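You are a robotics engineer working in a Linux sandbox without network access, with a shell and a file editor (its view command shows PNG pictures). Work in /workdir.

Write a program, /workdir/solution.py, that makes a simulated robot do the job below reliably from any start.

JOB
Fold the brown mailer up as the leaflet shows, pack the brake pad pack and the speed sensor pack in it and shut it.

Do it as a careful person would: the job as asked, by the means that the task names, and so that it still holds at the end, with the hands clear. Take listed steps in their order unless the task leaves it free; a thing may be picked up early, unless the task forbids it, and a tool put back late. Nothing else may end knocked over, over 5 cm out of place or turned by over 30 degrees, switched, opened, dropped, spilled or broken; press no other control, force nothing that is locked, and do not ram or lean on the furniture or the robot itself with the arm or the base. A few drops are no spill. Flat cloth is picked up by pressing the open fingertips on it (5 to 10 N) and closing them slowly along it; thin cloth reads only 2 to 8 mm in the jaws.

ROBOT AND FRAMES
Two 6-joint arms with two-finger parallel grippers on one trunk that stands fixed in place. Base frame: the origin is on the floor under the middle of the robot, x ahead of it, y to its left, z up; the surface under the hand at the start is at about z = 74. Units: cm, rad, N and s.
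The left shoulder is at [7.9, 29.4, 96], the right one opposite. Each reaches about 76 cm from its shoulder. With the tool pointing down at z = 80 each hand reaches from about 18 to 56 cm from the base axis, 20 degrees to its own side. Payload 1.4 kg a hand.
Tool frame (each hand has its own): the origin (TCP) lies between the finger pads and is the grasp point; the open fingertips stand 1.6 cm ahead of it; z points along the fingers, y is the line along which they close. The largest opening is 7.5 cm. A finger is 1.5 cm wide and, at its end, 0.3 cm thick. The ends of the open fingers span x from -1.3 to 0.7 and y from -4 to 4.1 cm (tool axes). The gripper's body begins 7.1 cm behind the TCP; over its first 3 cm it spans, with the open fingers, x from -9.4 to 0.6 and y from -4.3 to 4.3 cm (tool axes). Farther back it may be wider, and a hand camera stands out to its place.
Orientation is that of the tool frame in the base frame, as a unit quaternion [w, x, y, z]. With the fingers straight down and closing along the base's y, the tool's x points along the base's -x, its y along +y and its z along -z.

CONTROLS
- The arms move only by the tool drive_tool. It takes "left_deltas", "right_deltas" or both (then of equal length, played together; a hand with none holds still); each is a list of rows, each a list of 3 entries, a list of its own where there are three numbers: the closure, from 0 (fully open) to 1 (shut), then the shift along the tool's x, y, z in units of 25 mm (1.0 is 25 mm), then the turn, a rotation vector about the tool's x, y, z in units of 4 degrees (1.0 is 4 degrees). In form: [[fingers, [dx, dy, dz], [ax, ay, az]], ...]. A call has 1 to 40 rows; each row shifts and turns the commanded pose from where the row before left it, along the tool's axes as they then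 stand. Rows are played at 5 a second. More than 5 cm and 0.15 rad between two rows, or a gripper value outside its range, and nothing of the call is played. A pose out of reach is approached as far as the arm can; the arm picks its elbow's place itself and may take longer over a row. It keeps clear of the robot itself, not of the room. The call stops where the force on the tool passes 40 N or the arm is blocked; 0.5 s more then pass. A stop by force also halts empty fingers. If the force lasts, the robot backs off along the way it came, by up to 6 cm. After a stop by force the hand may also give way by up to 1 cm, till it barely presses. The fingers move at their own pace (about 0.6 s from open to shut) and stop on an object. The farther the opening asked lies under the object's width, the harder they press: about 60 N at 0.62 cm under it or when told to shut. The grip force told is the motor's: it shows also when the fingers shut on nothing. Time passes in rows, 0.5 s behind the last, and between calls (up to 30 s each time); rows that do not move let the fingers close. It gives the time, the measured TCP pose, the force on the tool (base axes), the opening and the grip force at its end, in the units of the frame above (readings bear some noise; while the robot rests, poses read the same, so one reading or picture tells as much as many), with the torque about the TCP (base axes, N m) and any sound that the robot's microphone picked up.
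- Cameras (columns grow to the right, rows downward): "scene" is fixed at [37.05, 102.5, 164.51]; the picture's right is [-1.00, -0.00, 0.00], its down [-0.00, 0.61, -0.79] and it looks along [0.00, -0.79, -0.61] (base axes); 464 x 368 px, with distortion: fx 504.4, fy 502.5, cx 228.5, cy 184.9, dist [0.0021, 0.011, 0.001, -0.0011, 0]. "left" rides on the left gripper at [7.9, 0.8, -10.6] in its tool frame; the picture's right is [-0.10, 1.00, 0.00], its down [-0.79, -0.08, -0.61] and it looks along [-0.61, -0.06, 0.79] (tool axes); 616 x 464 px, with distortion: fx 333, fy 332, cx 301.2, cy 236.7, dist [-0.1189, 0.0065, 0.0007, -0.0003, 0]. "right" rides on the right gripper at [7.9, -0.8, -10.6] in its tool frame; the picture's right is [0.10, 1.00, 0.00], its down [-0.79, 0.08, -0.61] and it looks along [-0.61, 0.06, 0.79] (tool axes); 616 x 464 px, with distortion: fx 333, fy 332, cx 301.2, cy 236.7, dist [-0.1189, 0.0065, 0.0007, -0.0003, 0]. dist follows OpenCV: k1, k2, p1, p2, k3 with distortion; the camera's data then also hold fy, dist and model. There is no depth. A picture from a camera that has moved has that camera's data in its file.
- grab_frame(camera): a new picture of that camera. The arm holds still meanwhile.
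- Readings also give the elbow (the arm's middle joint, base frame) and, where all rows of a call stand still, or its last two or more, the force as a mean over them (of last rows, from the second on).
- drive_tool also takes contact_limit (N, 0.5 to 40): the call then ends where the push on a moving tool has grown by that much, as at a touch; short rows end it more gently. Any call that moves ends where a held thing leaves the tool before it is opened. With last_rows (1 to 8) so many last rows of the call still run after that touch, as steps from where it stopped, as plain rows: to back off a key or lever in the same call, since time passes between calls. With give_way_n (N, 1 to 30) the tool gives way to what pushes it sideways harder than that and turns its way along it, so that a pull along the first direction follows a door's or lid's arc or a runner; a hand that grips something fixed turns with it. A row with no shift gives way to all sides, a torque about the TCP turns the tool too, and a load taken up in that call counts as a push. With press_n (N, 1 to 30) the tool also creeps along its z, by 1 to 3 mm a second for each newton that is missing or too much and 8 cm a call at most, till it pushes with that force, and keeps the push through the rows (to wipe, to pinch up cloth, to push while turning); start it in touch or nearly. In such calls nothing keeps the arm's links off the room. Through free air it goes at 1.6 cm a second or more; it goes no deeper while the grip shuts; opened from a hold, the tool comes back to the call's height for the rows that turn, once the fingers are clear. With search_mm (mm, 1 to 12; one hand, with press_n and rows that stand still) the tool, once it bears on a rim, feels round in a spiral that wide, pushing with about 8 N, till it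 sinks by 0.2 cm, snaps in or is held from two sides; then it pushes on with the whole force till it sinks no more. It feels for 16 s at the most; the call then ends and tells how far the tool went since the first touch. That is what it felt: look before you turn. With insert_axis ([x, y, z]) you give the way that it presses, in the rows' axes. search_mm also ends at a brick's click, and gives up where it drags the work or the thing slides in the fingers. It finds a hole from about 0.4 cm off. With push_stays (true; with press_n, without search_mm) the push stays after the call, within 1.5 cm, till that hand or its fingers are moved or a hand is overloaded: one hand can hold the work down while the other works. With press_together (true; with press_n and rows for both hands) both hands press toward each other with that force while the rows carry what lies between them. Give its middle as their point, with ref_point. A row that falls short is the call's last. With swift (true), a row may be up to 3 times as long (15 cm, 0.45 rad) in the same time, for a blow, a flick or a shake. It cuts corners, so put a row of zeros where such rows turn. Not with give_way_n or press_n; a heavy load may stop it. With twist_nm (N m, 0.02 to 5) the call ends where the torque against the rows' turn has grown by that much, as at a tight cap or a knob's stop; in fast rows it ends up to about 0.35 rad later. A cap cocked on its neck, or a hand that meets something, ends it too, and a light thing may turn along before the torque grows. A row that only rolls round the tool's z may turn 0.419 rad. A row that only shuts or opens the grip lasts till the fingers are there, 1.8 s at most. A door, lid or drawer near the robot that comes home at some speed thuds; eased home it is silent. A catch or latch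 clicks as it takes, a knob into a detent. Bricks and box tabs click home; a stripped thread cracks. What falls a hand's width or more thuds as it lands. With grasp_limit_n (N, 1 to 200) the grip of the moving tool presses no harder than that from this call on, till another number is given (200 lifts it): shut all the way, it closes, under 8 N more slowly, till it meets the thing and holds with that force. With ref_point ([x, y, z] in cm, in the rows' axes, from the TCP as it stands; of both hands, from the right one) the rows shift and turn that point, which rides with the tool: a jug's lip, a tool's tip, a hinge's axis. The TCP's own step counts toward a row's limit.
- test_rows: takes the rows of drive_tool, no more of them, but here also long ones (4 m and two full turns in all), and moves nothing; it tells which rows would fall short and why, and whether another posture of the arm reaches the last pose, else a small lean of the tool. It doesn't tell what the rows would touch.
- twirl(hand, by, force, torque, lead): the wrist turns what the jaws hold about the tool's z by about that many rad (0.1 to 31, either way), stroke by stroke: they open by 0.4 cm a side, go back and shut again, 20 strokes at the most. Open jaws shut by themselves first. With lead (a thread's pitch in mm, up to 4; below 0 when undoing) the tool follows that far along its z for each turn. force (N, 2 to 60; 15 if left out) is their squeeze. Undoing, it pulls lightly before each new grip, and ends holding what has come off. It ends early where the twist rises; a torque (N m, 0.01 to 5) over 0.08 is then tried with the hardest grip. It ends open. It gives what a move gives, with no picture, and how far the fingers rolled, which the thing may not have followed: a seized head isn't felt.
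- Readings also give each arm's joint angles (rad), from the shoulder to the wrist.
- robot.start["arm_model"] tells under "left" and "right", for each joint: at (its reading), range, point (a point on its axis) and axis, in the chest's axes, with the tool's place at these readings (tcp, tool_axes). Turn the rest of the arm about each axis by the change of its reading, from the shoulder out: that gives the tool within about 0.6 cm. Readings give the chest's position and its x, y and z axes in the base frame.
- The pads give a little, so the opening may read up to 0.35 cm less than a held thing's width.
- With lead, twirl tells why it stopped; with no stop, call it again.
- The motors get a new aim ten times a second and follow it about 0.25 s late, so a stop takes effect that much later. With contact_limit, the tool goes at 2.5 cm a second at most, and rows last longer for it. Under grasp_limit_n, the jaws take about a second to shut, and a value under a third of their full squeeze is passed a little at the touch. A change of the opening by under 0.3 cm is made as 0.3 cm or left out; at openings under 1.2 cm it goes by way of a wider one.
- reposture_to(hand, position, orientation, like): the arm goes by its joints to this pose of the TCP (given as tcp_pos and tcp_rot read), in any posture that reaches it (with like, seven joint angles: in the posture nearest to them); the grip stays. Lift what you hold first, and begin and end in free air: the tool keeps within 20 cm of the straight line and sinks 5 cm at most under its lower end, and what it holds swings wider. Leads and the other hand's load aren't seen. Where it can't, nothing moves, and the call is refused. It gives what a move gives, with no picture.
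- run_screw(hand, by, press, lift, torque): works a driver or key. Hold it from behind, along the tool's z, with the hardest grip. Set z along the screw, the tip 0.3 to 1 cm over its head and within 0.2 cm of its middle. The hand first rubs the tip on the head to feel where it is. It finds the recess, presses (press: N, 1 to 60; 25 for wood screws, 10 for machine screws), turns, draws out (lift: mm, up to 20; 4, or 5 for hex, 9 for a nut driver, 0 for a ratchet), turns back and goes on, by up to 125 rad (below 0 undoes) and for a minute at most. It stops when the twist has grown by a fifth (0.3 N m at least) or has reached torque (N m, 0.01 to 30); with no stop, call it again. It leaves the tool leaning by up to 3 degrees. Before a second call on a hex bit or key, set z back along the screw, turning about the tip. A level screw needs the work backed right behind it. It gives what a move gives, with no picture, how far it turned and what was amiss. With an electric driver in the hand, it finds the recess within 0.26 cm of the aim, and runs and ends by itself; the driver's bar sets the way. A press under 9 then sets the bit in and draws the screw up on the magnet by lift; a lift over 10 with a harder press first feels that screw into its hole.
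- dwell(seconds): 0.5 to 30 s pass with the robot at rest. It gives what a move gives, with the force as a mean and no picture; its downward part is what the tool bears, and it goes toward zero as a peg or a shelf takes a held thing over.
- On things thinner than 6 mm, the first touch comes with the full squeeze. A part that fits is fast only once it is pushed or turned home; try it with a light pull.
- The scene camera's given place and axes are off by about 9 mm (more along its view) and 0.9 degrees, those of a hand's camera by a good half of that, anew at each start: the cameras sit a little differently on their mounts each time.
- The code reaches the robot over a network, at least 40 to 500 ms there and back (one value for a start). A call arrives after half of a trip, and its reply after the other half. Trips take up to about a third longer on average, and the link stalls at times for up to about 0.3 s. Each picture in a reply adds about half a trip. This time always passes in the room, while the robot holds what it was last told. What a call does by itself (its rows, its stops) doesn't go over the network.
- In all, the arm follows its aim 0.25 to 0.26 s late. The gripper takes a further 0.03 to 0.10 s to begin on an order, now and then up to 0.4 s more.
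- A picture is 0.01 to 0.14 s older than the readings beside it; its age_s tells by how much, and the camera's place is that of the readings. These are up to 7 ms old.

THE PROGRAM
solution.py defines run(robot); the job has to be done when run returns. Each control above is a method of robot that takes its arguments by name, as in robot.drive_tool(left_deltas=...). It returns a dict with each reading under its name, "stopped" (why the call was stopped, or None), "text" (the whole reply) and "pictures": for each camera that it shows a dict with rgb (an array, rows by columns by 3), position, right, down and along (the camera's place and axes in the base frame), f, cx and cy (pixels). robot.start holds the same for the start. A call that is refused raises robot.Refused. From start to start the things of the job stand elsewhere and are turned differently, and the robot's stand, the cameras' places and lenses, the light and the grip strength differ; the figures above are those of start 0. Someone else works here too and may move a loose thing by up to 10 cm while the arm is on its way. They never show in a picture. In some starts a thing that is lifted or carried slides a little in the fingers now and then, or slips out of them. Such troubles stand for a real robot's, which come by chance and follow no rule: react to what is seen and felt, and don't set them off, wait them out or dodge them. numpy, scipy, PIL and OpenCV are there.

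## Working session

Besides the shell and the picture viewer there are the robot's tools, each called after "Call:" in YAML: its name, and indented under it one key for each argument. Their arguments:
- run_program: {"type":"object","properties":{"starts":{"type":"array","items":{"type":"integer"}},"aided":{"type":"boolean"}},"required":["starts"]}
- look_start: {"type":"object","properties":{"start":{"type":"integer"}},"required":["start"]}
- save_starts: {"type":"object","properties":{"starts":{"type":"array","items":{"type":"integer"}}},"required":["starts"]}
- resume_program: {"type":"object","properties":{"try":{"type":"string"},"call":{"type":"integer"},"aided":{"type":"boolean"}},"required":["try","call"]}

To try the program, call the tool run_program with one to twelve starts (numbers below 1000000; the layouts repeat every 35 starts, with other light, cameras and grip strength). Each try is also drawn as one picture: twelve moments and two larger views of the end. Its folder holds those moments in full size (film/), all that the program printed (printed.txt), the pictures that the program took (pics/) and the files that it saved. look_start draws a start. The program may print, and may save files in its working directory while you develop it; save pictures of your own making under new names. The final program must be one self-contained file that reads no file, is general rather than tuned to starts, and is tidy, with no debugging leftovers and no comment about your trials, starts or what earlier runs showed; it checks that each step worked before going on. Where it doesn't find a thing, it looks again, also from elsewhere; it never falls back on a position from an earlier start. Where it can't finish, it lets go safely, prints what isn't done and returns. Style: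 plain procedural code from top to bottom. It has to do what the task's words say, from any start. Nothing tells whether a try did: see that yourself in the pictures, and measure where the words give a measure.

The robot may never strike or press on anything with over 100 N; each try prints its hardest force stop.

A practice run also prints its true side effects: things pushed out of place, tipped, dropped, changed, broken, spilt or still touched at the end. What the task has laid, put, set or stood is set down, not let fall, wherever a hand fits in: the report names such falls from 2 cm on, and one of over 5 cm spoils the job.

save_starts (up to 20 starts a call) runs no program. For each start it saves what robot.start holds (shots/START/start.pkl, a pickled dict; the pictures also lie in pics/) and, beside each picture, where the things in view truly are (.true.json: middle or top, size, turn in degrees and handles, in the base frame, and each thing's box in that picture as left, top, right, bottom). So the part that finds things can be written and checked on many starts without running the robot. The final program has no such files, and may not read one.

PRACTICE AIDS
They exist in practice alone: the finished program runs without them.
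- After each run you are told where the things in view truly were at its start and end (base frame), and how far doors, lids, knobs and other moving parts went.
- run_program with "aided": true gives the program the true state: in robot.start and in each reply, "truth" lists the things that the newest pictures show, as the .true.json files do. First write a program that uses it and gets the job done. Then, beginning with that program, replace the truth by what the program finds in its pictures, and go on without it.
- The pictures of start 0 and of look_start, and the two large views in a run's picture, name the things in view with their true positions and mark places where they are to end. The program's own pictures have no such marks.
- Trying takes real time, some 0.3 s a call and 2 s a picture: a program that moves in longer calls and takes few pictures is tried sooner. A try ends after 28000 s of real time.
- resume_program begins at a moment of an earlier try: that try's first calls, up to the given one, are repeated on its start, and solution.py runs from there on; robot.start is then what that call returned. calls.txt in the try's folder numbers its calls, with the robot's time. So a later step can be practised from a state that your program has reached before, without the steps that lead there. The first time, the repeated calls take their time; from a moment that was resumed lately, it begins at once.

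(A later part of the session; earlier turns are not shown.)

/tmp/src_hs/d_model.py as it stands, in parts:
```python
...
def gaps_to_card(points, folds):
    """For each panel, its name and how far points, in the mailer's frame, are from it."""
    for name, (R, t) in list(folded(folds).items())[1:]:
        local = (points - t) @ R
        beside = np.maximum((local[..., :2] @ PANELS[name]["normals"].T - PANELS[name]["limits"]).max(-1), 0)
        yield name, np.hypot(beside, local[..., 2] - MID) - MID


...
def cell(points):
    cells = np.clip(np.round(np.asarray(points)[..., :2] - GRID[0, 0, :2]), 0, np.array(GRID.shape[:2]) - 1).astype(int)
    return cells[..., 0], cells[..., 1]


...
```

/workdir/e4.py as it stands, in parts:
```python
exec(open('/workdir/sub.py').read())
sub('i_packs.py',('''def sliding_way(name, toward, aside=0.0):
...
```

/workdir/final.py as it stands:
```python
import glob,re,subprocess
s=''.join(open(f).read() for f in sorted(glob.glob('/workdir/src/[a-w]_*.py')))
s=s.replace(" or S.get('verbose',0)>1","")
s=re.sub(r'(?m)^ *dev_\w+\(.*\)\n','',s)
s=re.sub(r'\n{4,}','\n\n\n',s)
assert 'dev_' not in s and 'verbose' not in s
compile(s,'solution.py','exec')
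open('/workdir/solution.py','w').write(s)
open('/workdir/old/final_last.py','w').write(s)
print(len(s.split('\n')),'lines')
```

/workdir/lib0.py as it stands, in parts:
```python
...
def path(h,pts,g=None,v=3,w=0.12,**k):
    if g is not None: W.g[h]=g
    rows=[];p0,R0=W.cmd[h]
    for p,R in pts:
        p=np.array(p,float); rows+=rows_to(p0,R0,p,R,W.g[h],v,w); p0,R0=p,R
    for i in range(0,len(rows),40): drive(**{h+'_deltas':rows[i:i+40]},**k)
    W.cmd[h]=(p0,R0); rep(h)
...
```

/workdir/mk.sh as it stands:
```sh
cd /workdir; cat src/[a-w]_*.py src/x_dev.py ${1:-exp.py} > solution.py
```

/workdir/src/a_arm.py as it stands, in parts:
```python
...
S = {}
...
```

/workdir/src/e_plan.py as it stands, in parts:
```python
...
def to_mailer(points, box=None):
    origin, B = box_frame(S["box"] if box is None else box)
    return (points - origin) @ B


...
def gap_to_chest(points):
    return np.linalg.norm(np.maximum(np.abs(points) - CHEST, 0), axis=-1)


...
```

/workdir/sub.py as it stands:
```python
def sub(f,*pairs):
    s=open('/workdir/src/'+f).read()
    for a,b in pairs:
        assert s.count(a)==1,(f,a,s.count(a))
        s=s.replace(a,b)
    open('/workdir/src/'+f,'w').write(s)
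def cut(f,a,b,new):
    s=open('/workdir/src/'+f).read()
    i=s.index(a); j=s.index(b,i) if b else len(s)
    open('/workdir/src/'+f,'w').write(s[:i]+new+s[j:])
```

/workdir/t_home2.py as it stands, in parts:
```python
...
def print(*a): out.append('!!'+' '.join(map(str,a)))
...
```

```bash
cd /workdir && for r in runs/183_*; do echo $r; grep -E "pack brake|plan|STOP|MARK|ahead|!" $r/log.txt | cut -c1-170; done
```

```text
runs/183_start127
t50  pack brake (array([ 76.1, -11.5,  73.8]), 80, np.float64(1.7), np.float64(0.49)) ([75.1, -11.9, 74.8], -99.0)
t62 ahead -2.3451711562514483
t62 plan right 0.23 [0. 0. 0.] tilt60 az60 
t75  pack brake (array([ 65.4, -15.4,  74.1]), 80, np.float64(1.7), np.float64(0.1)) ([64.6, -14.7, 74.8], -99.0)
t80 MARK set aside call 60
t80 ahead 0
t80 plan right 1.00 [0. 0. 0.] tilt35 az45 
t94  pack brake (array([ 54.8, -17.9,  74. ]), 82, np.float64(1.7), np.float64(0.08)) ([54.0, -17.6, 74.8], -98.0)
t101 MARK set aside call 68
t101 plan right 1.00 [ 0. -1.  0.] tilt10 az-90 
t105  pack brake (array([ 53.8, -17.7,  73.9]), 83, np.float64(1.7), np.float64(0.13)) ([54.0, -17.6, 74.8], -98.0)
t133  pack brake (array([ 25.1, -60.3,  73.9]), 122, np.float64(1.7), np.float64(0.16)) ([24.8, -60.1, 74.8], -58.0)
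t137 MARK set aside call 92
runs/183_start2017
t36  pack brake (array([ 76.1, -11.4,  73.8]), 76, np.float64(1.7), np.float64(0.54)) ([75.1, -11.9, 74.8], -99.0)
t48 ahead -2.4570948871069263
t48 plan right 0.05 [0. 0. 0.] tilt60 az60 
t60  pack brake (array([ 65.1, -15.3,  74.1]), 80, np.float64(1.7), np.float64(0.11)) ([64.3, -14.7, 74.8], -99.0)
t66 MARK set aside call 44
t66 ahead 0
t66 plan right 1.00 [0. 0. 0.] tilt35 az45 
t81  pack brake (array([ 55.4, -17.8,  74. ]), 81, np.float64(1.7), np.float64(0.1)) ([54.4, -17.5, 74.8], -99.0)
t87 MARK set aside call 54
t87 plan right 1.00 [ 0. -1.  0.] tilt10 az-90 
t92  pack brake (array([ 54.2, -17.8,  73.9]), 81, np.float64(1.7), np.float64(0.14)) ([54.4, -17.5, 74.8], -99.0)
t113  pack brake (array([ 25.1, -60.5,  73.9]), 123, np.float64(1.7), np.float64(0.17)) ([24.7, -60.1, 74.8], -58.0)
t116 MARK set aside call 71
runs/183_start3067
t40  pack brake (array([ 76.3, -11.3,  73.9]), 79, np.float64(1.7), np.float64(0.49)) ([75.1, -11.9, 74.8], -99.0)
t53 ahead -2.3649902116093164
t53 plan right 0.02 [0. 0. 0.] tilt60 az60 
t66  pack brake (array([ 65.6, -15.2,  74.1]), 81, np.float64(1.7), np.float64(0.12)) ([64.7, -14.6, 74.8], -99.0)
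t72 MARK set aside call 46
t72 ahead 0
t72 plan right 1.00 [0. 0. 0.] tilt35 az45 
t90  pack brake (array([ 55.1, -17.5,  74. ]), 83, np.float64(1.7), np.float64(0.11)) ([54.2, -17.3, 74.8], -97.0)
t96 MARK set aside call 57
t96 plan right 1.00 [ 0. -1.  0.] tilt10 az-90 
t101  pack brake (array([ 54.1, -17.5,  73.9]), 83, np.float64(1.7), np.float64(0.12)) ([54.2, -17.3, 74.8], -97.0)
t126  pack brake (array([ 25.2, -60.4,  73.9]), 123, np.float64(1.7), np.float64(0.18)) ([25.0, -60.2, 74.8], -57.0)
t130 MARK set aside call 76
runs/183_start92
t47  pack brake (array([ 75.9, -11.2,  73.8]), 81, np.float64(1.7), np.float64(0.5)) ([75.1, -11.9, 74.8], -99.0)
t59 ahead -2.318722267967116
t59 plan right 0.34 [0. 0. 0.] tilt60 az60 
t72  pack brake (array([ 65.2, -15.2,  74. ]), 81, np.float64(1.7), np.float64(0.1)) ([64.5, -14.7, 74.8], -99.0)
t77 MARK set aside call 61
t77 ahead 0
t77 plan right 1.00 [0. 0. 0.] tilt35 az45 
t94  pack brake (array([ 55.3, -18. ,  73.9]), 82, np.float64(1.7), np.float64(0.19)) ([54.3, -17.4, 74.8], -97.0)
t100 MARK set aside call 73
t100 plan right 1.00 [ 0. -1.  0.] tilt10 az-90 
t104  pack brake (array([ 54.2, -17.6,  73.9]), 83, np.float64(1.7), np.float64(0.14)) ([54.3, -17.4, 74.8], -97.0)
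t129  pack brake (array([ 25.2, -60.2,  73.9]), 123, np.float64(1.7), np.float64(0.16)) ([24.8, -60.1, 74.8], -58.0)
t133 MARK set aside call 95
```

```bash
cd /workdir && for r in runs/176_start127 runs/176_start92 runs/183_start127 runs/183_start3067; do echo $r; grep -m9 -E " obs" $r/log.txt | cut -c1-150; done; sed -n '/^def draw_nearer/,/^def in_the_way/p' src/i_packs.py; sed -n '/^def survey/,/^def /p' src/h_find.py; grep -n "def corners_of" -A8 src/*.py; grep -n "def gaps_to_card" -A22 src/d_model.py
```

```text
runs/176_start127
t50  obs50 llllllrrrrrr 0.95  [ 39.9 -32.3 -60. ] err[0.1 0.1 0. ]  
t80  obs62 lr 0.93  [ 39.5 -32.4 -59.8] err[-0.1  0.1  0. ]  
t99  obs71 lr 0.93  [ 31.2 -38.6 -50.7] err[-0.3  0.1 -0.2]  
t134  obs94 lr 0.94  [ 31.  -38.7 -50.2] err[-0.3  0.2 -0. ]  
t152  obs102 lr 0.94  [ 31.  -38.8 -50.1] err[-0.2  0.1  0. ]  
t158  obs105 lr 0.96  [ 31.2 -38.7 -50.1] err[-0.1  0.2  0. ]  
t170  obs109 lr 0.91  [ 31.1 -38.7 -49.9] err[-0.2  0.2  0.2]  
t208  obs121 lr 0.94  [ 46.  -17.3   6.3] err[-0.4  0.3  0.2]  
t284  obs146 lllllrrrrr 0.95  [ 46.3 -17.5   6.1] err[-0.2  0.1  0. ]  
runs/176_start92
t46  obs50 llllllrrrrrr 0.93  [ 39.9 -32.2 -59.8] err[0.1 0.2 0.2]  
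t76  obs63 lr 0.92  [ 39.6 -32.2 -59.8] err[-0.2  0.2  0.2]  
t95  obs74 lr 0.93  [ 37.2 -33.8 -57.9] err[-0.2  0.2  0.2]  
t133  obs89 lr 0.89  [ 29.2 -40.2 -49.5] err[-0.2  0.2  0.1]  
t170  obs110 lr 0.82  [ 28.9 -40.3 -48.8] err[-0.2  0.3  0.2]  
t187  obs118 lr 0.83  [ 28.9 -40.4 -48.9] err[-0.2  0.2  0.1]  
t192  obs121 lr 0.85  [ 29.1 -40.4 -48.6] err[-0.1  0.2  0.4]  
t199  obs124 lr 0.90  [ 29.1 -40.6 -48.7] err[-0.   0.   0.3]  
t231  obs136 lr 0.86  [ 46.6 -15.9 -23.8] err[-0.6  0.3 -0.1] be-=0/-14 
runs/183_start127
t50  obs50 llllllrrrrrr 0.95  [ 40.  -32.3 -60. ] err[0.1 0.1 0.1]  
t80  obs60 lr 0.93  [ 38.6 -33.1 -59.1] err[-0.   0.1 -0.1]  
t101  obs68 lr 0.93  [ 30.6 -39.3 -51. ] err[-0.1  0.2 -0.1]  
t137  obs92 lr 0.91  [ 30.3 -39.5 -50.3] err[-0.1  0.2 -0. ]  
runs/183_start3067
t40  obs35 llllllrrrrrr 0.94  [ 39.9 -32.1 -59.8] err[0.  0.3 0.3]  
t72  obs46 lr 0.93  [ 38.6 -32.9 -59. ] err[-0.1  0.2  0.2]  
t96  obs57 lr 0.91  [ 30.6 -39.  -51.3] err[-0.3  0.3 -0.2]  
t130  obs76 lr 0.92  [ 30.5 -39.1 -51. ] err[-0.2  0.2 -0.2]  
def draw_nearer(name):
    """Slides a pack that no hand can take toward where one can."""
    pack = S["packs"][name]
    places = pack["at"] + 11 * turn("z", np.arange(0, 360, 15)[:, None])[..., 0]
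    room = np.min([S["inside"][cell(places)], S["apart"][cell(places)], gap_to_chest(places)], 0)
    cost = np.abs(np.linalg.norm(from_shoulder(places), axis=1) - 34) + 2 * np.maximum(10 - room, 0)
    toward = places[cost.argmin()] - pack["at"]
    edge = 0.5 / np.abs(unit(toward) @ turn("z", pack["yaw"]) / pack["size"]).max()
    # A finger that leans far has little hold on the top, so it hooks the far edge if it can.
    for ahead, tilts in ((0, (0, 20, 35)), (edge - 1.2, (30, 40)), *[(beyond - edge, (50, 60)) for beyond in (-0.7, 0.3, 1.3, 2.3)]):
        way = sliding_way(name, toward @ box_frame(S["box"])[1], ahead)
        plan = best_plan(way, pokes([1, 0], range(0, 360, 15), tilts, 0))
        if plan:
            break
    else:
        raise Hitch("no hand reaches the " + name)
    dev_note("ahead", ahead)
    dev_plan(plan)
    del S["packs"][name]
    travel(plan["hand"], in_room(plan, way)[0])
    go(plan, way[1:])


def in_the_way(places):
def survey():
    """Finds the blank, the table and the packs, and with the blank as a gauge the arms' errors."""
    views, unknown = [], S["spread"]
    for hand in HANDS:
        swing_in(hand)
    for headings in SWEEPS:
        views += look_round(headings)
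        S["box"], match = find_blank(views)
        S["spread"] = unknown
        if match > 0.35 and track(views, stir=2.5):
            for hand in HANDS:
                fit_fingers(hand, [view for view in views if view["hand"] == hand])
            views = [developed(view) for view in views]
            map_table(views)
            if all([seek_pack(name, views) for name in PACKS]):
                return
        S["box"] = np.array([200.0, 0, 0])
    raise Hitch("could not find the mailer and both packs")
src/j_place.py:5:def corners_of(box, folds):
src/j_place.py-6-    R, t = placed(box, folds)
src/j_place.py-7-    return np.concatenate([np.c_[panel["corners"], 0 * panel["limits"]] @ R[k].T + t[k] for k, panel in enumerate(PANELS.values())])
src/j_place.py-8-
src/j_place.py-9-
src/j_place.py-10-def cleared(box):
src/j_place.py-11-    """A pose of the mailer, shifted as far as it takes to keep it off other things."""
src/j_place.py-12-    for _ in range(12):
src/j_place.py-13-        corners = corners_of(box, S["folds"])
61:def gaps_to_card(points, folds):
62-    """For each panel, its name and how far points, in the mailer's frame, are from it."""
63-    for name, (R, t) in list(folded(folds).items())[1:]:
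64-        local = (points - t) @ R
65-        beside = np.maximum((local[..., :2] @ PANELS[name]["normals"].T - PANELS[name]["limits"]).max(-1), 0)
66-        yield name, np.hypot(beside, local[..., 2] - MID) - MID
67-
68-
69-# ---------------------------------------------------------------- the table, as a map with one cell a centimetre
70-
71-GRID = np.stack(np.meshgrid(np.arange(-20, 105.0), np.arange(-90, 91.0), TABLE, indexing="ij"), -1)[:, :, 0]
72-
73-
74-def cell(points):
75-    cells = np.clip(np.round(np.asarray(points)[..., :2] - GRID[0, 0, :2]), 0, np.array(GRID.shape[:2]) - 1).astype(int)
76-    return cells[..., 0], cells[..., 1]
77-
78-
79-def gap_to_things(points):
80-    """How far points are from the things that are no part of the job; these are low or lean away."""
81-    return S["apart"][cell(points)] + 0.45 * (points[..., 2] - TABLE)
82-
83-
```

View /workdir/runs/183_start3067/film.png

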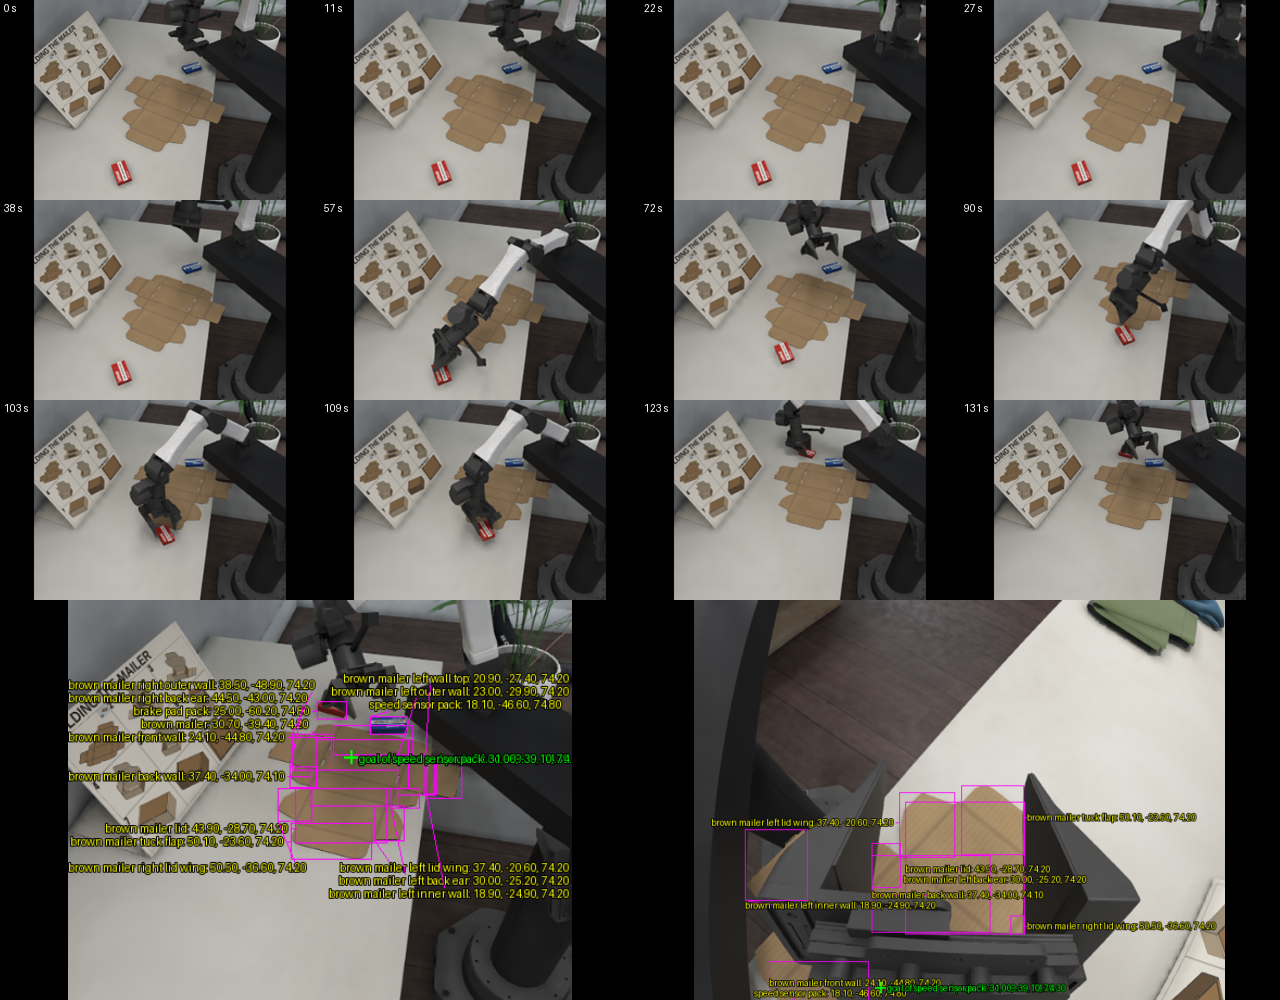

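```bash
cd /workdir && python3 - <<'EOF'
import glob,os,re,collections
c=collections.defaultdict(list)
for d in sorted(glob.glob('runs/1[4-7]*_start*')):
    if not os.path.exists(d+'/log.txt'): continue
    n=int(d.split('start')[1]); L=open(d+'/log.txt').read().split('\n'); last=None
    c[n%35]
    for l in L:
        if ' plan ' in l: last=l
        if re.search(r'MARK (set the|pack the)',l):
            if last and '[0. 0. 0.]' in last and '|' not in last: c[n%35].append((d[5:],l.split('MARK')[1][:22]))
            last=None
print(len(c))
for k,v in sorted(c.items()):
    if v: print(k,v[:4])
EOF
cat > e5.py <<'EOF'
exec(open('/workdir/sub.py').read())
sub('i_packs.py',('''    room = np.min([S["inside"][cell(places)], S["apart"][cell(places)], gap_to_chest(places)], 0)
''','''    off_card = [gap + 5 for _, gap in gaps_to_card(to_mailer(places), S["folds"])]
    room = np.min([S["inside"][cell(places)], S["apart"][cell(places)], gap_to_chest(places)] + off_card, 0)
'''))
EOF
python3 e5.py; sh mk.sh
```

```text
35
15 [('172_start85', ' pack the speed sensor')]
22 [('159_start57', ' set the brake pad pac'), ('159_start57', ' set the brake pad pac'), ('176_start127', ' set the brake pad pac'), ('176_start127', ' set the brake pad pac')]
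26 [('147_start26', ' pack the brake pad pa'), ('147_start26', ' pack the brake pad pa'), ('152_start96', ' pack the brake pad pa'), ('163_start131', ' pack the brake pad pa')]
27 [('144_start1042', ' pack the speed sensor'), ('144_start1042', ' pack the speed sensor')]
```

Call:
run_program:
  starts: [3067,92,2017]
  aided: true

```text
start 3067: the program ran to its end; ended at 136 s after 75 calls; force stops 0; side effects: none; picture: runs/184_start3067/film.png
truly, at the start (base frame, cm): brown mailer middle [39.9, -32.3, 74.1], turned -60.0 degrees; brake pad pack middle [75.1, -11.9, 74.8], turned -99.0 degrees; brown mailer inside top [40.2, -32.1, 74.3], turned -60.0 degrees; speed sensor pack middle [21.6, -43.8, 74.8], turned -8.0 degrees; brown mailer front wall middle [32.5, -36.6, 74.1], turned to 0.0 degrees (shut 90.0, open 0.0); brown mailer left front ear middle [26.9, -26.6, 74.1], turned to -0.0 degrees (shut 90.0, open 0.0); brown mailer left outer wall middle [33.8, -21.7, 74.1], turned to -0.0 degrees (shut 90.0, open 0.0); brown mailer left wall top middle [32.1, -18.9, 74.1], turned to -0.0 degrees (shut 90.0, open 0.0); brown mailer right front ear middle [38.3, -46.5, 74.1], turned to -0.0 degrees (shut 90.0, open 0.0); brown mailer left inner wall middle [30.6, -16.2, 74.1], turned to -0.0 degrees (shut 90.0, open 0.0); brown mailer right outer wall middle [46.0, -43.0, 74.1], turned to -0.0 degrees (shut 90.0, open 0.0); brown mailer back wall middle [47.3, -28.1, 74.1], turned to -0.0 degrees (shut 90.0, open 0.0); brown mailer left back ear middle [41.4, -18.2, 74.1], turned to 0.0 degrees (shut 90.0, open 0.0); brown mailer right wall top middle [47.6, -45.8, 74.1], turned to 0.0 degrees (shut 90.0, open 0.0); brown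 mailer right back ear middle [52.9, -38.1, 74.1], turned to 0.0 degrees (shut 90.0, open 0.0); brown mailer right inner wall middle [49.2, -48.5, 74.1], turned to 0.0 degrees (shut 90.0, open 0.0)
truly, at the end (base frame, cm): brown mailer middle [38.0, -33.8, 74.2], turned -52.0 degrees; brake pad pack middle [30.2, -56.4, 74.8], turned 132.0 degrees; brown mailer inside top [38.3, -33.5, 74.3], turned -52.0 degrees; speed sensor pack middle [21.6, -43.8, 74.8], turned -8.0 degrees; brown mailer back wall middle [44.8, -28.5, 74.1], turned to 0.0 degrees (shut 90.0, open 0.0); brown mailer left back ear middle [37.7, -19.5, 74.2], turned to 0.0 degrees (shut 90.0, open 0.0); brown mailer left outer wall middle [30.5, -24.1, 74.2], turned to -0.0 degrees (shut 90.0, open 0.0); brown mailer left wall top middle [28.5, -21.5, 74.2], turned to -0.0 degrees (shut 90.0, open 0.0); brown mailer front wall middle [31.3, -39.0, 74.2], turned to 0.0 degrees (shut 90.0, open 0.0); brown mailer lid middle [51.4, -23.4, 74.2], turned to 0.0 degrees (shut 90.0, open 0.0); brown mailer left front ear middle [24.3, -29.8, 74.2], turned to 0.0 degrees (shut 90.0, open 0.0); brown mailer left lid wing middle [45.2, -15.2, 74.2], turned to 0.0 degrees (shut 90.0, open 0.0); brown mailer left inner wall middle [26.6, -19.0, 74.2], turned to -0.0 degrees (shut 90.0, open 0.0); brown mailer right back ear middle [51.7, -37.7, 74.2], turned to 0.0 degrees (shut 90.0, open 0.0); brown mailer right outer wall middle [45.5, -43.5, 74.2], turned to 0.0 degrees (shut 90.0, open 0.0); brown mailer right lid wing middle [57.8, -31.5, 74.2], turned to 0.0 degrees (shut 90.0, open 0.0)
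truly, parts that move: brown mailer front wall turns from 90 (shut) to 0 (open) degrees: 0 at the start, 0 to 0 on the way, 0 at the end; brown mailer left front ear turns from 90 (shut) to 0 (open) degrees: -0 at the start, -0 to -0 on the way, 0 at the end; brown mailer left outer wall turns from 90 (shut) to 0 (open) degrees: -0 at the start, -0 to -0 on the way, -0 at the end; brown mailer left wall top turns from 90 (shut) to 0 (open) degrees: -0 at the start, -0 to -0 on the way, -0 at the end; brown mailer right front ear turns from 90 (shut) to 0 (open) degrees: -0 at the start, -0 to -0 on the way, 0 at the end; brown mailer left inner wall turns from 90 (shut) to 0 (open) degrees: -0 at the start, -0 to -0 on the way, -0 at the end; brown mailer right outer wall turns from 90 (shut) to 0 (open) degrees: -0 at the start, -0 to -0 on the way, 0 at the end; brown mailer back wall turns from 90 (shut) to 0 (open) degrees: -0 at the start, -0 to -0 on the way, 0 at the end

start 92: the program ran to its end; ended at 143 s after 99 calls; force stops 0; side effects: none; picture: runs/184_start92/film.png
truly, at the start (base frame, cm): brown mailer middle [39.9, -32.4, 74.1], turned -60.0 degrees; brake pad pack middle [75.1, -11.9, 74.8], turned -99.0 degrees; brown mailer inside top [40.2, -32.2, 74.3], turned -60.0 degrees; speed sensor pack middle [21.6, -43.8, 74.8], turned -8.0 degrees; brown mailer front wall middle [32.5, -36.6, 74.1], turned to 0.0 degrees (shut 90.0, open 0.0); brown mailer right front ear middle [38.3, -46.5, 74.1], turned to -0.0 degrees (shut 90.0, open 0.0); brown mailer right outer wall middle [46.0, -43.0, 74.1], turned to -0.0 degrees (shut 90.0, open 0.0); brown mailer left front ear middle [26.8, -26.6, 74.1], turned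 to -0.0 degrees (shut 90.0, open 0.0); brown mailer right wall top middle [47.6, -45.8, 74.1], turned to 0.0 degrees (shut 90.0, open 0.0); brown mailer right inner wall middle [49.2, -48.5, 74.1], turned to 0.0 degrees (shut 90.0, open 0.0); brown mailer left outer wall middle [33.8, -21.7, 74.1], turned to -0.0 degrees (shut 90.0, open 0.0); brown mailer back wall middle [47.3, -28.1, 74.1], turned to -0.0 degrees (shut 90.0, open 0.0); brown mailer right back ear middle [52.9, -38.1, 74.1], turned to 0.0 degrees (shut 90.0, open 0.0); brown mailer left wall top middle [32.1, -18.9, 74.1], turned to -0.0 degrees (shut 90.0, open 0.0); brown mailer left inner wall middle [30.5, -16.2, 74.1], turned to -0.0 degrees (shut 90.0, open 0.0); brown mailer left back ear middle [41.4, -18.2, 74.1], turned to 0.0 degrees (shut 90.0, open 0.0)
truly, at the end (base frame, cm): brown mailer middle [37.5, -34.1, 74.2], turned -51.0 degrees; brake pad pack middle [30.2, -56.6, 74.8], turned 133.0 degrees; brown mailer inside top [37.8, -33.8, 74.3], turned -51.0 degrees; speed sensor pack middle [21.6, -43.8, 74.8], turned -8.0 degrees; brown mailer back wall middle [44.2, -28.7, 74.1], turned to 0.0 degrees (shut 90.0, open 0.0); brown mailer left back ear middle [36.8, -19.8, 74.2], turned to 0.0 degrees (shut 90.0, open 0.0); brown mailer left outer wall middle [29.8, -24.6, 74.2], turned to 0.0 degrees (shut 90.0, open 0.0); brown mailer left wall top middle [27.8, -22.0, 74.2], turned to -0.0 degrees (shut 90.0, open 0.0); brown mailer lid middle [50.7, -23.4, 74.2], turned to 0.0 degrees (shut 90.0, open 0.0); brown mailer front wall middle [30.9, -39.4, 74.2], turned to 0.0 degrees (shut 90.0, open 0.0); brown mailer left lid wing middle [44.2, -15.3, 74.2], turned to 0.0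 degrees (shut 90.0, open 0.0); brown mailer left front ear middle [23.8, -30.5, 74.2], turned to 0.0 degrees (shut 90.0, open 0.0); brown mailer left inner wall middle [25.8, -19.6, 74.2], turned to -0.0 degrees (shut 90.0, open 0.0); brown mailer right back ear middle [51.3, -37.7, 74.2], turned to 0.0 degrees (shut 90.0, open 0.0); brown mailer right outer wall middle [45.3, -43.6, 74.2], turned to 0.0 degrees (shut 90.0, open 0.0); brown mailer right lid wing middle [57.3, -31.3, 74.2], turned to 0.0 degrees (shut 90.0, open 0.0)
truly, parts that move: brown mailer front wall turns from 90 (shut) to 0 (open) degrees: 0 at the start, 0 to 0 on the way, 0 at the end; brown mailer right front ear turns from 90 (shut) to 0 (open) degrees: -0 at the start, -0 to -0 on the way, 0 at the end; brown mailer right outer wall turns from 90 (shut) to 0 (open) degrees: -0 at the start, -0 to -0 on the way, 0 at the end; brown mailer left front ear turns from 90 (shut) to 0 (open) degrees: -0 at the start, -0 to -0 on the way, 0 at the end; brown mailer right wall top turns from 90 (shut) to 0 (open) degrees: 0 at the start, 0 to 0 on the way, -0 at the end; brown mailer right inner wall turns from 90 (shut) to 0 (open) degrees: 0 at the start, 0 to 0 on the way, -0 at the end; brown mailer left outer wall turns from 90 (shut) to 0 (open) degrees: -0 at the start, -0 to -0 on the way, 0 at the end; brown mailer back wall turns from 90 (shut) to 0 (open) degrees: -0 at the start, -0 to -0 on the way, 0 at the end

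start 2017: the program ran to its end; ended at 132 s after 80 calls; force stops 0; side effects: none; picture: runs/184_start2017/film.png
truly, at the start (base frame, cm): brown mailer middle [39.9, -32.3, 74.1], turned -60.0 degrees; brake pad pack middle [75.1, -11.9, 74.8], turned -99.0 degrees; brown mailer inside top [40.2, -32.1, 74.3], turned -60.0 degrees; speed sensor pack middle [21.6, -43.8, 74.8], turned -8.0 degrees; brown mailer left front ear middle [26.9, -26.6, 74.1], turned to -0.0 degrees (shut 90.0, open 0.0); brown mailer front wall middle [32.5, -36.6, 74.1], turned to 0.0 degrees (shut 90.0, open 0.0); brown mailer left outer wall middle [33.8, -21.7, 74.1], turned to -0.0 degrees (shut 90.0, open 0.0); brown mailer left wall top middle [32.1, -18.9, 74.1], turned to -0.0 degrees (shut 90.0, open 0.0); brown mailer left inner wall middle [30.6, -16.2, 74.1], turned to -0.0 degrees (shut 90.0, open 0.0); brown mailer left back ear middle [41.4, -18.2, 74.1], turned to 0.0 degrees (shut 90.0, open 0.0); brown mailer back wall middle [47.3, -28.1, 74.1], turned to -0.0 degrees (shut 90.0, open 0.0); brown mailer right front ear middle [38.3, -46.5, 74.1], turned to -0.0 degrees (shut 90.0, open 0.0); brown mailer right outer wall middle [46.0, -43.0, 74.1], turned to -0.0 degrees (shut 90.0, open 0.0); brown mailer right wall top middle [47.6, -45.8, 74.1], turned to 0.0 degrees (shut 90.0, open 0.0); brown mailer left lid wing middle [49.5, -14.9, 74.1], turned to 0.0 degrees (shut 90.0, open 0.0); brown mailer right back ear middle [52.9, -38.1, 74.1], turned to 0.0 degrees (shut 90.0, open 0.0)
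truly, at the end (base frame, cm): brown mailer middle [38.0, -33.8, 74.2], turned -52.0 degrees; brake pad pack middle [30.4, -56.2, 74.8], turned 132.0 degrees; brown mailer inside top [38.3, -33.5, 74.3], turned -52.0 degrees; speed sensor pack middle [21.6, -43.8, 74.8], turned -8.0 degrees; brown mailer back wall middle [44.7, -28.5, 74.1], turned to 0.0 degrees (shut 90.0, open 0.0); brown mailer left back ear middle [37.5, -19.6, 74.2], turned to 0.0 degrees (shut 90.0, open 0.0); brown mailer left outer wall middle [30.4, -24.2, 74.2], turned to 0.0 degrees (shut 90.0, open 0.0); brown mailer left wall top middle [28.4, -21.6, 74.2], turned to -0.0 degrees (shut 90.0, open 0.0); brown mailer front wall middle [31.3, -39.1, 74.2], turned to 0.0 degrees (shut 90.0, open 0.0); brown mailer lid middle [51.3, -23.3, 74.2], turned to 0.0 degrees (shut 90.0, open 0.0); brown mailer left front ear middle [24.3, -30.0, 74.2], turned to 0.0 degrees (shut 90.0, open 0.0); brown mailer left lid wing middle [45.0, -15.1, 74.2], turned to 0.0 degrees (shut 90.0, open 0.0); brown mailer left inner wall middle [26.4, -19.1, 74.2], turned to -0.0 degrees (shut 90.0, open 0.0); brown mailer right back ear middle [51.7, -37.6, 74.2], turned to 0.0 degrees (shut 90.0, open 0.0); brown mailer right outer wall middle [45.6, -43.4, 74.2], turned to 0.0 degrees (shut 90.0, open 0.0); brown mailer right lid wing middle [57.7, -31.4, 74.2], turned to 0.0 degrees (shut 90.0, open 0.0)
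truly, parts that move: brown mailer left front ear turns from 90 (shut) to 0 (open) degrees: -0 at the start, -0 to -0 on the way, 0 at the end; brown mailer front wall turns from 90 (shut) to 0 (open) degrees: 0 at the start, 0 to 0 on the way, 0 at the end; brown mailer left outer wall turns from 90 (shut) to 0 (open) degrees: -0 at the start, -0 to -0 on the way, 0 at the end; brown mailer left wall top turns from 90 (shut) to 0 (open) degrees: -0 at the start, -0 to -0 on the way, -0 at the end; brown mailer left inner wall turns from 90 (shut) to 0 (open) degrees: -0 at the start, -0 to -0 on the way, -0 at the end; brown mailer left back ear turns from 90 (shut) to 0 (open) degrees: 0 at the start, 0 to 0 on the way, 0 at the end; brown mailer back wall turns from 90 (shut) to 0 (open) degrees: -0 at the start, -0 to -0 on the way, 0 at the end; brown mailer right front ear turns from 90 (shut) to 0 (open) degrees: -0 at the start, -0 to -0 on the way, 0 at the end
```

```bash
cd /workdir && for r in runs/184_*; do echo $r; grep -E "pack brake|plan|STOP|ahead|!| obs" $r/log.txt | cut -c1-140; done
```

```text
runs/184_start2017
t36  obs34 llllllrrrrrr 0.94  [ 39.9 -32.4 -59.9] err[ 0.  -0.1  0.1]  
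t36  pack brake (array([ 76. , -11.5,  73.7]), 81, np.float64(1.7), np.float64(0.56)) ([75.1, -11.9, 74.8], -99.0)
t48 ahead -2.1331761696616724
t48 plan right 0.35 [0. 0. 0.] tilt60 az60 
t63  pack brake (array([ 64.9, -12.5,  74. ]), 81, np.float64(1.7), np.float64(0.1)) ([64.3, -12.0, 74.8], -99.0)
t68  obs47 lr 0.89  [ 39.4 -32.5 -59.3] err[-0.1  0.1  0. ]  
t68 ahead 0
t68 plan right 1.00 [0. 0. 0.] tilt35 az45 
t84  pack brake (array([56. , -6.5, 74. ]), 82, np.float64(1.7), np.float64(0.08)) ([55.2, -6.3, 74.8], -97.0)
t90  obs57 lr 0.93  [ 37.9 -33.6 -51.8] err[-0.1  0.2  0. ]  
t90 plan right 1.00 [ 0. -1.  0.] tilt32 az90 
t98  pack brake (array([54.9, -5.4, 73.9]), 83, np.float64(1.7), np.float64(0.1)) ([55.2, -6.3, 74.8], -97.0)
t126  pack brake (array([ 31.1, -57. ,  74. ]), -48, np.float64(1.7), np.float64(0.09)) ([30.4, -56.2, 74.8], 132.0)
t131  obs80 lr 0.95  [ 37.8 -33.7 -51.7] err[-0.1  0.1  0.1]  
runs/184_start3067
t40  obs35 llllllrrrrrr 0.94  [ 39.9 -32.2 -59.9] err[0.  0.2 0.2]  
t40  pack brake (array([ 76.1, -11.2,  73.8]), 80, np.float64(1.7), np.float64(0.52)) ([75.1, -11.9, 74.8], -99.0)
t52 ahead -2.134078268964715
t52 plan right 0.26 [0. 0. 0.] tilt60 az60 
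t66  pack brake (array([ 65. , -12.3,  74. ]), 81, np.float64(1.7), np.float64(0.09)) ([64.3, -11.9, 74.8], -99.0)
t72  obs46 lr 0.92  [ 39.4 -32.4 -59.3] err[-0.2  0.2  0.2]  
t72 ahead 0
t72 plan right 1.00 [0. 0. 0.] tilt35 az45 
t86  pack brake (array([56.2, -6.3, 74. ]), 84, np.float64(1.7), np.float64(0.1)) ([55.3, -6.3, 74.8], -96.0)
t93  obs54 lr 0.95  [ 37.8 -33.5 -52.3] err[-0.2  0.3  0. ]  
t93 plan right 0.97 [ 0. -1.  0.] tilt32 az90 
t102  pack brake (array([55. , -5.2, 74. ]), 84, np.float64(1.7), np.float64(0.09)) ([55.3, -6.3, 74.8], -96.0)
t129  pack brake (array([ 30.5, -56.4,  73.9]), 133, np.float64(1.7), np.float64(0.15)) ([30.2, -56.4, 74.8], 132.0)
t135  obs75 lr 0.96  [ 37.8 -33.6 -52.3] err[-0.2  0.2  0.1]  
runs/184_start92
t47  obs50 llllllrrrrrr 0.94  [ 40.  -32.2 -59.8] err[0.1 0.2 0.2]  
t47  pack brake (array([ 75.8, -11.2,  73.8]), 81, np.float64(1.7), np.float64(0.5)) ([75.1, -11.9, 74.8], -99.0)
t59 ahead -2.1333035348384564
t59 plan right 0.55 [0. 0. 0.] tilt60 az60 
t74  pack brake (array([ 65. , -12.8,  74. ]), 80, np.float64(1.7), np.float64(0.08)) ([64.5, -12.3, 74.8], -100.0)
t79  obs63 lr 0.90  [ 39.3 -32.5 -59.2] err[-0.2  0.1  0.1]  
t79 ahead 0
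t79 plan right 1.00 [0. 0. 0.] tilt35 az45 
t96  pack brake (array([56.3, -7.2, 74. ]), 82, np.float64(1.7), np.float64(0.16)) ([55.4, -6.8, 74.8], -98.0)
t102  obs75 lr 0.94  [ 37.3 -33.9 -50.9] err[-0.2  0.2 -0. ]  
t102 plan right 1.00 [ 0. -1.  0.] tilt32 az90 
t111  pack brake (array([55.1, -6. , 74. ]), 82, np.float64(1.7), np.float64(0.09)) ([55.4, -6.8, 74.8], -98.0)
t137  pack brake (array([ 31.1, -57.1,  73.9]), -45, np.float64(1.7), np.float64(0.15)) ([30.2, -56.6, 74.8], 133.0)
t143  obs99 lr 0.96  [ 37.3 -33.9 -50.8] err[-0.3  0.2  0.1]  
```

```bash
cd /workdir && python3 final.py && cp solution.py old/final_185.py && rm -rf old/src_185 && cp -r src old/src_185 && diff solution.py old/final_177.py; awk 'length>160' solution.py | wc -l; grep -nE "open\(|pickle|truth|import " solution.py; python3 -m pyflakes solution.py 2>/dev/null
```

```text
2341 lines
1533,1536c1533,1537
< def sliding_way(name, toward, ahead):
<     """A fingertip, pressing on a pack so far ahead of its middle, slides it by a step in the mailer's frame."""
<     pack, more = S["packs"][name], dict(grip=(name,), sway=0.03, folds={})
<     top = to_mailer(pack["at"]) + pack["size"][2] * UP + ahead * unit(toward)
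---
> def sliding_way(name, toward, aside=0.0):
>     """A fingertip, pressing on a pack so far from its middle, slides it by a step in the mailer's frame."""
>     pack = S["packs"][name]
>     end, more = turn("z", pose_in_mailer(pack)[2])[:, 0], dict(grip=(name,), sway=0.03, folds={})
>     top = to_mailer(pack["at"]) + pack["size"][2] * UP + aside * end * np.sign(end @ toward)
1548,1551c1549,1551
<     pack = S["packs"][name]
<     places = pack["at"] + 11 * turn("z", np.arange(0, 360, 15)[:, None])[..., 0]
<     off_card = [gap + 5 for _, gap in gaps_to_card(to_mailer(places), S["folds"])]
<     room = np.min([S["inside"][cell(places)], S["apart"][cell(places)], gap_to_chest(places)] + off_card, 0)
---
>     at = S["packs"][name]["at"]
>     places = at + 11 * turn("z", np.arange(0, 360, 15)[:, None])[..., 0]
>     room = np.min([S["inside"][cell(places)], S["apart"][cell(places)], gap_to_chest(places)], 0)
1553,1561c1553,1555
<     toward = places[cost.argmin()] - pack["at"]
<     edge = 0.5 / np.abs(unit(toward) @ turn("z", pack["yaw"]) / pack["size"]).max()
<     # A finger that leans far has little hold on the top, so it hooks the far edge if it can.
<     for ahead, tilts in ((0, (0, 20, 35)), (edge - 1.2, (30, 40)), *[(beyond - edge, (50, 60)) for beyond in (-0.7, 0.3, 1.3, 2.3)]):
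<         way = sliding_way(name, toward @ box_frame(S["box"])[1], ahead)
<         plan = best_plan(way, pokes([1, 0], range(0, 360, 15), tilts, 0))
<         if plan:
<             break
<     else:
---
>     way = sliding_way(name, (places[cost.argmin()] - at) @ box_frame(S["box"])[1], 1.5)
>     plan = best_plan(way, pokes([1, 0], range(0, 360, 30), (0, 20, 35, 50), 0))
>     if not plan:
0
9:import re
11:import cv2
12:import numpy as np
13:from scipy.optimize import least_squares
14:from scipy.spatial.transform import Rotation
```

Call:
run_program:
  starts: [4012,4003,4016,4023,4025,4026,4027,4028,4029,4030,4017,4005]

```text
start 4012: the program ran to its end; ended at 1613 s after 823 calls; force stops 0; side effects: none; picture: runs/185_start4012/film.png
truly, at the start (base frame, cm): brown mailer middle [39.9, -32.4, 74.1], turned -60.0 degrees; brake pad pack middle [75.1, -11.9, 74.8], turned -99.0 degrees; brown mailer inside top [40.2, -32.2, 74.3], turned -60.0 degrees; speed sensor pack middle [21.6, -43.8, 74.8], turned -8.0 degrees; brown mailer right front ear middle [38.3, -46.5, 74.1], turned to -0.0 degrees (shut 90.0, open 0.0); brown mailer front wall middle [32.5, -36.6, 74.1], turned to 0.0 degrees (shut 90.0, open 0.0); brown mailer right outer wall middle [46.0, -43.0, 74.1], turned to -0.0 degrees (shut 90.0, open 0.0); brown mailer right wall top middle [47.6, -45.8, 74.1], turned to 0.0 degrees (shut 90.0, open 0.0); brown mailer right inner wall middle [49.2, -48.5, 74.1], turned to 0.0 degrees (shut 90.0, open 0.0); brown mailer left front ear middle [26.8, -26.6, 74.1], turned to -0.0 degrees (shut 90.0, open 0.0); brown mailer right back ear middle [52.9, -38.1, 74.1], turned to 0.0 degrees (shut 90.0, open 0.0); brown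 mailer left outer wall middle [33.8, -21.7, 74.1], turned to -0.0 degrees (shut 90.0, open 0.0); brown mailer back wall middle [47.3, -28.1, 74.1], turned to -0.0 degrees (shut 90.0, open 0.0); brown mailer left wall top middle [32.1, -18.9, 74.1], turned to -0.0 degrees (shut 90.0, open 0.0); brown mailer left inner wall middle [30.5, -16.2, 74.1], turned to -0.0 degrees (shut 90.0, open 0.0); brown mailer left back ear middle [41.4, -18.2, 74.1], turned to 0.0 degrees (shut 90.0, open 0.0)
truly, at the end (base frame, cm): brown mailer right wall top middle [39.7, -22.6, 80.0], turned to 82.8 degrees (shut 90.0, open 0.0); brown mailer right lid wing middle [39.8, -21.8, 77.7], turned to 91.8 degrees (shut 90.0, open 0.0); brown mailer right outer wall middle [39.7, -23.0, 77.1], turned to 89.6 degrees (shut 90.0, open 0.0); brown mailer right inner wall middle [39.8, -22.3, 77.2], turned to 96.5 degrees (shut 90.0, open 0.0); brown mailer lid middle [41.0, -13.7, 79.8], turned to 90.4 degrees (shut 90.0, open 0.0); brown mailer tuck flap middle [35.6, -12.9, 77.1], turned to 89.2 degrees (shut 90.0, open 0.0); brown mailer front wall middle [35.4, -12.9, 77.0], turned to 89.4 degrees (shut 90.0, open 0.0); brown mailer back wall middle [46.5, -14.5, 77.1], turned to 91.0 degrees (shut 90.0, open 0.0); brown mailer left wall top middle [42.2, -4.8, 80.0], turned to 80.8 degrees (shut 90.0, open 0.0); brown mailer left lid wing middle [42.1, -5.6, 77.7], turned to 90.2 degrees (shut 90.0, open 0.0); brown mailer left inner wall middle [42.2, -5.2, 77.2], turned to 98.4 degrees (shut 90.0, open 0.0); brown mailer left outer wall middle [42.3, -4.4, 77.1], turned to 89.6 degrees (shut 90.0, open 0.0)
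truly, parts that move: brown mailer right front ear turns from 90 (shut) to 0 (open) degrees: -0 at the start, -21.2 to 166.7 on the way, 89.5 at the end; brown mailer front wall turns from 90 (shut) to 0 (open) degrees: 0 at the start, -13.9 to 145.9 on the way, 89.4 at the end; brown mailer right outer wall turns from 90 (shut) to 0 (open) degrees: -0 at the start, -1 to 90.5 on the way, 89.6 at the end; brown mailer right wall top turns from 90 (shut) to 0 (open) degrees: 0 at the start, 0 to 99.3 on the way, 82.8 at the end; brown mailer right inner wall turns from 90 (shut) to 0 (open) degrees: 0 at the start, 0 to 108 on the way, 96.5 at the end; brown mailer left front ear turns from 90 (shut) to 0 (open) degrees: -0 at the start, -21.2 to 172 on the way, 89.5 at the end; brown mailer right back ear turns from 90 (shut) to 0 (open) degrees: 0 at the start, 0 to 158.1 on the way, 89.5 at the end; brown mailer left outer wall turns from 90 (shut) to 0 (open) degrees: -0 at the start, -0 to 90.5 on the way, 89.6 at the end
fold the back ear: the hands need more room for this
fold a wing: the hands need more room for this

start 4003: the program ran to its end; ended at 2164 s after 1128 calls; force stops 0; side effects: none; picture: runs/185_start4003/film.png
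truly, at the start (base frame, cm): brown mailer middle [27.2, 40.3, 74.1], turned -170.0 degrees; brake pad pack middle [1.4, 56.0, 74.8], turned -91.0 degrees; brown mailer inside top [27.3, 39.9, 74.3], turned -170.0 degrees; speed sensor pack middle [40.5, 9.7, 74.8], turned -143.0 degrees; brown mailer tuck flap middle [31.6, 15.7, 74.1], turned to -0.0 degrees (shut 90.0, open 0.0); brown mailer right front ear middle [14.5, 46.6, 74.1], turned to -0.0 degrees (shut 90.0, open 0.0); brown mailer front wall middle [25.8, 48.7, 74.1], turned to 0.0 degrees (shut 90.0, open 0.0); brown mailer right outer wall middle [15.2, 38.1, 74.1], turned to -0.0 degrees (shut 90.0, open 0.0); brown mailer right lid wing middle [20.0, 21.7, 74.1], turned to 0.0 degrees (shut 90.0, open 0.0); brown mailer right wall top middle [12.0, 37.6, 74.1], turned to 0.0 degrees (shut 90.0, open 0.0); brown mailer lid middle [30.2, 23.6, 74.1], turned to -0.0 degrees (shut 90.0, open 0.0); brown mailer right inner wall middle [8.9, 37.0, 74.1], turned to 0.0 degrees (shut 90.0, open 0.0); brown mailer left front ear middle [37.1, 50.5, 74.1], turned to -0.0 degrees (shut 90.0, open 0.0); brown mailer left lid wing middle [40.4, 25.3, 74.1], turned to 0.0 degrees (shut 90.0, open 0.0); brown mailer right back ear middle [17.4, 30.0, 74.1], turned to 0.0 degrees (shut 90.0, open 0.0); leaflet middle [47.2, 61.8, 87.3], turned -40.0 degrees
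truly, at the end (base frame, cm): brown mailer left wall top middle [47.5, 37.9, 80.0], turned to 83.4 degrees (shut 90.0, open 0.0); brown mailer lid middle [42.0, 30.8, 79.7], turned to 91.4 degrees (shut 90.0, open 0.0); brown mailer front wall middle [37.5, 34.3, 77.0], turned to 89.4 degrees (shut 90.0, open 0.0); brown mailer tuck flap middle [37.8, 34.1, 76.9], turned to 88.2 degrees (shut 90.0, open 0.0); brown mailer left inner wall middle [47.3, 37.6, 77.2], turned to 95.8 degrees (shut 90.0, open 0.0); brown mailer left outer wall middle [47.7, 38.2, 77.1], turned to 89.6 degrees (shut 90.0, open 0.0); brown mailer right wall top middle [36.5, 23.7, 80.0], turned to 75.0 degrees (shut 90.0, open 0.0); brown mailer right lid wing middle [37.1, 24.3, 77.6], turned to 91.9 degrees (shut 90.0, open 0.0); leaflet middle [48.0, 62.6, 87.3], turned -41.0 degrees; brown mailer right inner wall middle [36.7, 24.0, 77.3], turned to 104.0 degrees (shut 90.0, open 0.0); brown mailer back wall middle [46.4, 27.4, 77.1], turned to 91.0 degrees (shut 90.0, open 0.0); brown mailer right outer wall middle [36.3, 23.4, 77.1], turned to 89.7 degrees (shut 90.0, open 0.0)
truly, parts that move: brown mailer tuck flap turns from 90 (shut) to 0 (open) degrees: -0 at the start, -0.2 to 144.2 on the way, 88.2 at the end; brown mailer right front ear turns from 90 (shut) to 0 (open) degrees: -0 at the start, -24.8 to 171.2 on the way, 89.5 at the end; brown mailer front wall turns from 90 (shut) to 0 (open) degrees: 0 at the start, -10.7 to 147.3 on the way, 89.4 at the end; brown mailer right outer wall turns from 90 (shut) to 0 (open) degrees: -0 at the start, -1 to 90.6 on the way, 89.7 at the end; brown mailer right lid wing turns from 90 (shut) to 0 (open) degrees: 0 at the start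, -1.5 to 162.4 on the way, 91.9 at the end; brown mailer right wall top turns from 90 (shut) to 0 (open) degrees: 0 at the start, -0.7 to 79.5 on the way, 75 at the end; brown mailer lid turns from 90 (shut) to 0 (open) degrees: -0 at the start, -2.4 to 91.5 on the way, 91.4 at the end; brown mailer right inner wall turns from 90 (shut) to 0 (open) degrees: 0 at the start, 0 to 137.5 on the way, 104 at the end
fold the back ear: the hands need more room for this
fold the front ear: the hands need more room for this
fold the back ear: the hands need more room for this
raise a side wall: the hands need more room for this
lock a side wall: the hands need more room for this
lock a side wall: the hands need more room for this
lock a side wall: the hands need more room for this
pack the brake pad pack: the left hand was held up
fold a wing: the hands need more room for this
fold a wing: the hands need more room for this

start 4016: the program ran to its end; ended at 1802 s after 918 calls; force stops 1, the hardest at 40 N; side effects: none; picture: runs/185_start4016/film.png
truly, at the start (base frame, cm): brown mailer middle [29.2, 34.9, 74.1], turned 25.0 degrees; brown mailer inside top [29.0, 35.3, 74.3], turned 25.0 degrees; speed sensor pack middle [57.5, 17.6, 74.8], turned 101.0 degrees; brown mailer back wall middle [25.5, 42.6, 74.1], turned to -0.0 degrees (shut 90.0, open 0.0); brown mailer right outer wall middle [40.2, 40.2, 74.1], turned to -0.0 degrees (shut 90.0, open 0.0); brown mailer front wall middle [32.8, 27.2, 74.1], turned to 0.0 degrees (shut 90.0, open 0.0); brown mailer right back ear middle [35.9, 47.4, 74.1], turned to 0.0 degrees (shut 90.0, open 0.0); brown mailer right wall top middle [43.2, 41.5, 74.1], turned to 0.0 degrees (shut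 90.0, open 0.0); brown mailer right front ear middle [43.2, 32.2, 74.1], turned to -0.0 degrees (shut 90.0, open 0.0); brown mailer left front ear middle [22.4, 22.4, 74.1], turned to -0.0 degrees (shut 90.0, open 0.0); brown mailer left outer wall middle [18.1, 29.6, 74.1], turned to -0.0 degrees (shut 90.0, open 0.0); brown mailer right inner wall middle [46.0, 42.9, 74.1], turned to 0.0 degrees (shut 90.0, open 0.0); brown mailer lid middle [21.9, 50.2, 74.1], turned to -0.0 degrees (shut 90.0, open 0.0); brown mailer right lid wing middle [31.2, 54.7, 74.1], turned to 0.0 degrees (shut 90.0, open 0.0); brown mailer left wall top middle [15.2, 28.2, 74.1], turned to 0.0 degrees (shut 90.0, open 0.0); brown mailer left inner wall middle [12.3, 26.9, 74.1], turned to 0.0 degrees (shut 90.0, open 0.0)
truly, at the end (base frame, cm): brown mailer left wall top middle [36.5, 42.2, 80.0], turned to 80.9 degrees (shut 90.0, open 0.0); brown mailer left lid wing middle [36.2, 41.3, 77.6], turned to 92.9 degrees (shut 90.0, open 0.0); brown mailer left inner wall middle [36.4, 41.8, 77.2], turned to 98.3 degrees (shut 90.0, open 0.0); brown mailer left outer wall middle [36.6, 42.5, 77.1], turned to 89.6 degrees (shut 90.0, open 0.0); brown mailer lid middle [33.8, 33.6, 79.8], turned to 90.8 degrees (shut 90.0, open 0.0); brown mailer tuck flap middle [28.6, 35.3, 77.0], turned to 88.7 degrees (shut 90.0, open 0.0); brown mailer front wall middle [28.3, 35.3, 77.0], turned to 89.4 degrees (shut 90.0, open 0.0); brown mailer back wall middle [39.1, 31.9, 77.1], turned to 91.0 degrees (shut 90.0, open 0.0); brown mailer right wall top middle [31.0, 25.0, 80.0], turned to 81.9 degrees (shut 90.0, open 0.0); brown mailer right inner wall middle [31.1, 25.4, 77.2], turned to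 97.3 degrees (shut 90.0, open 0.0); leaflet middle [57.6, 57.6, 87.3], turned -52.0 degrees; brown mailer right outer wall middle [30.9, 24.7, 77.1], turned to 89.6 degrees (shut 90.0, open 0.0)
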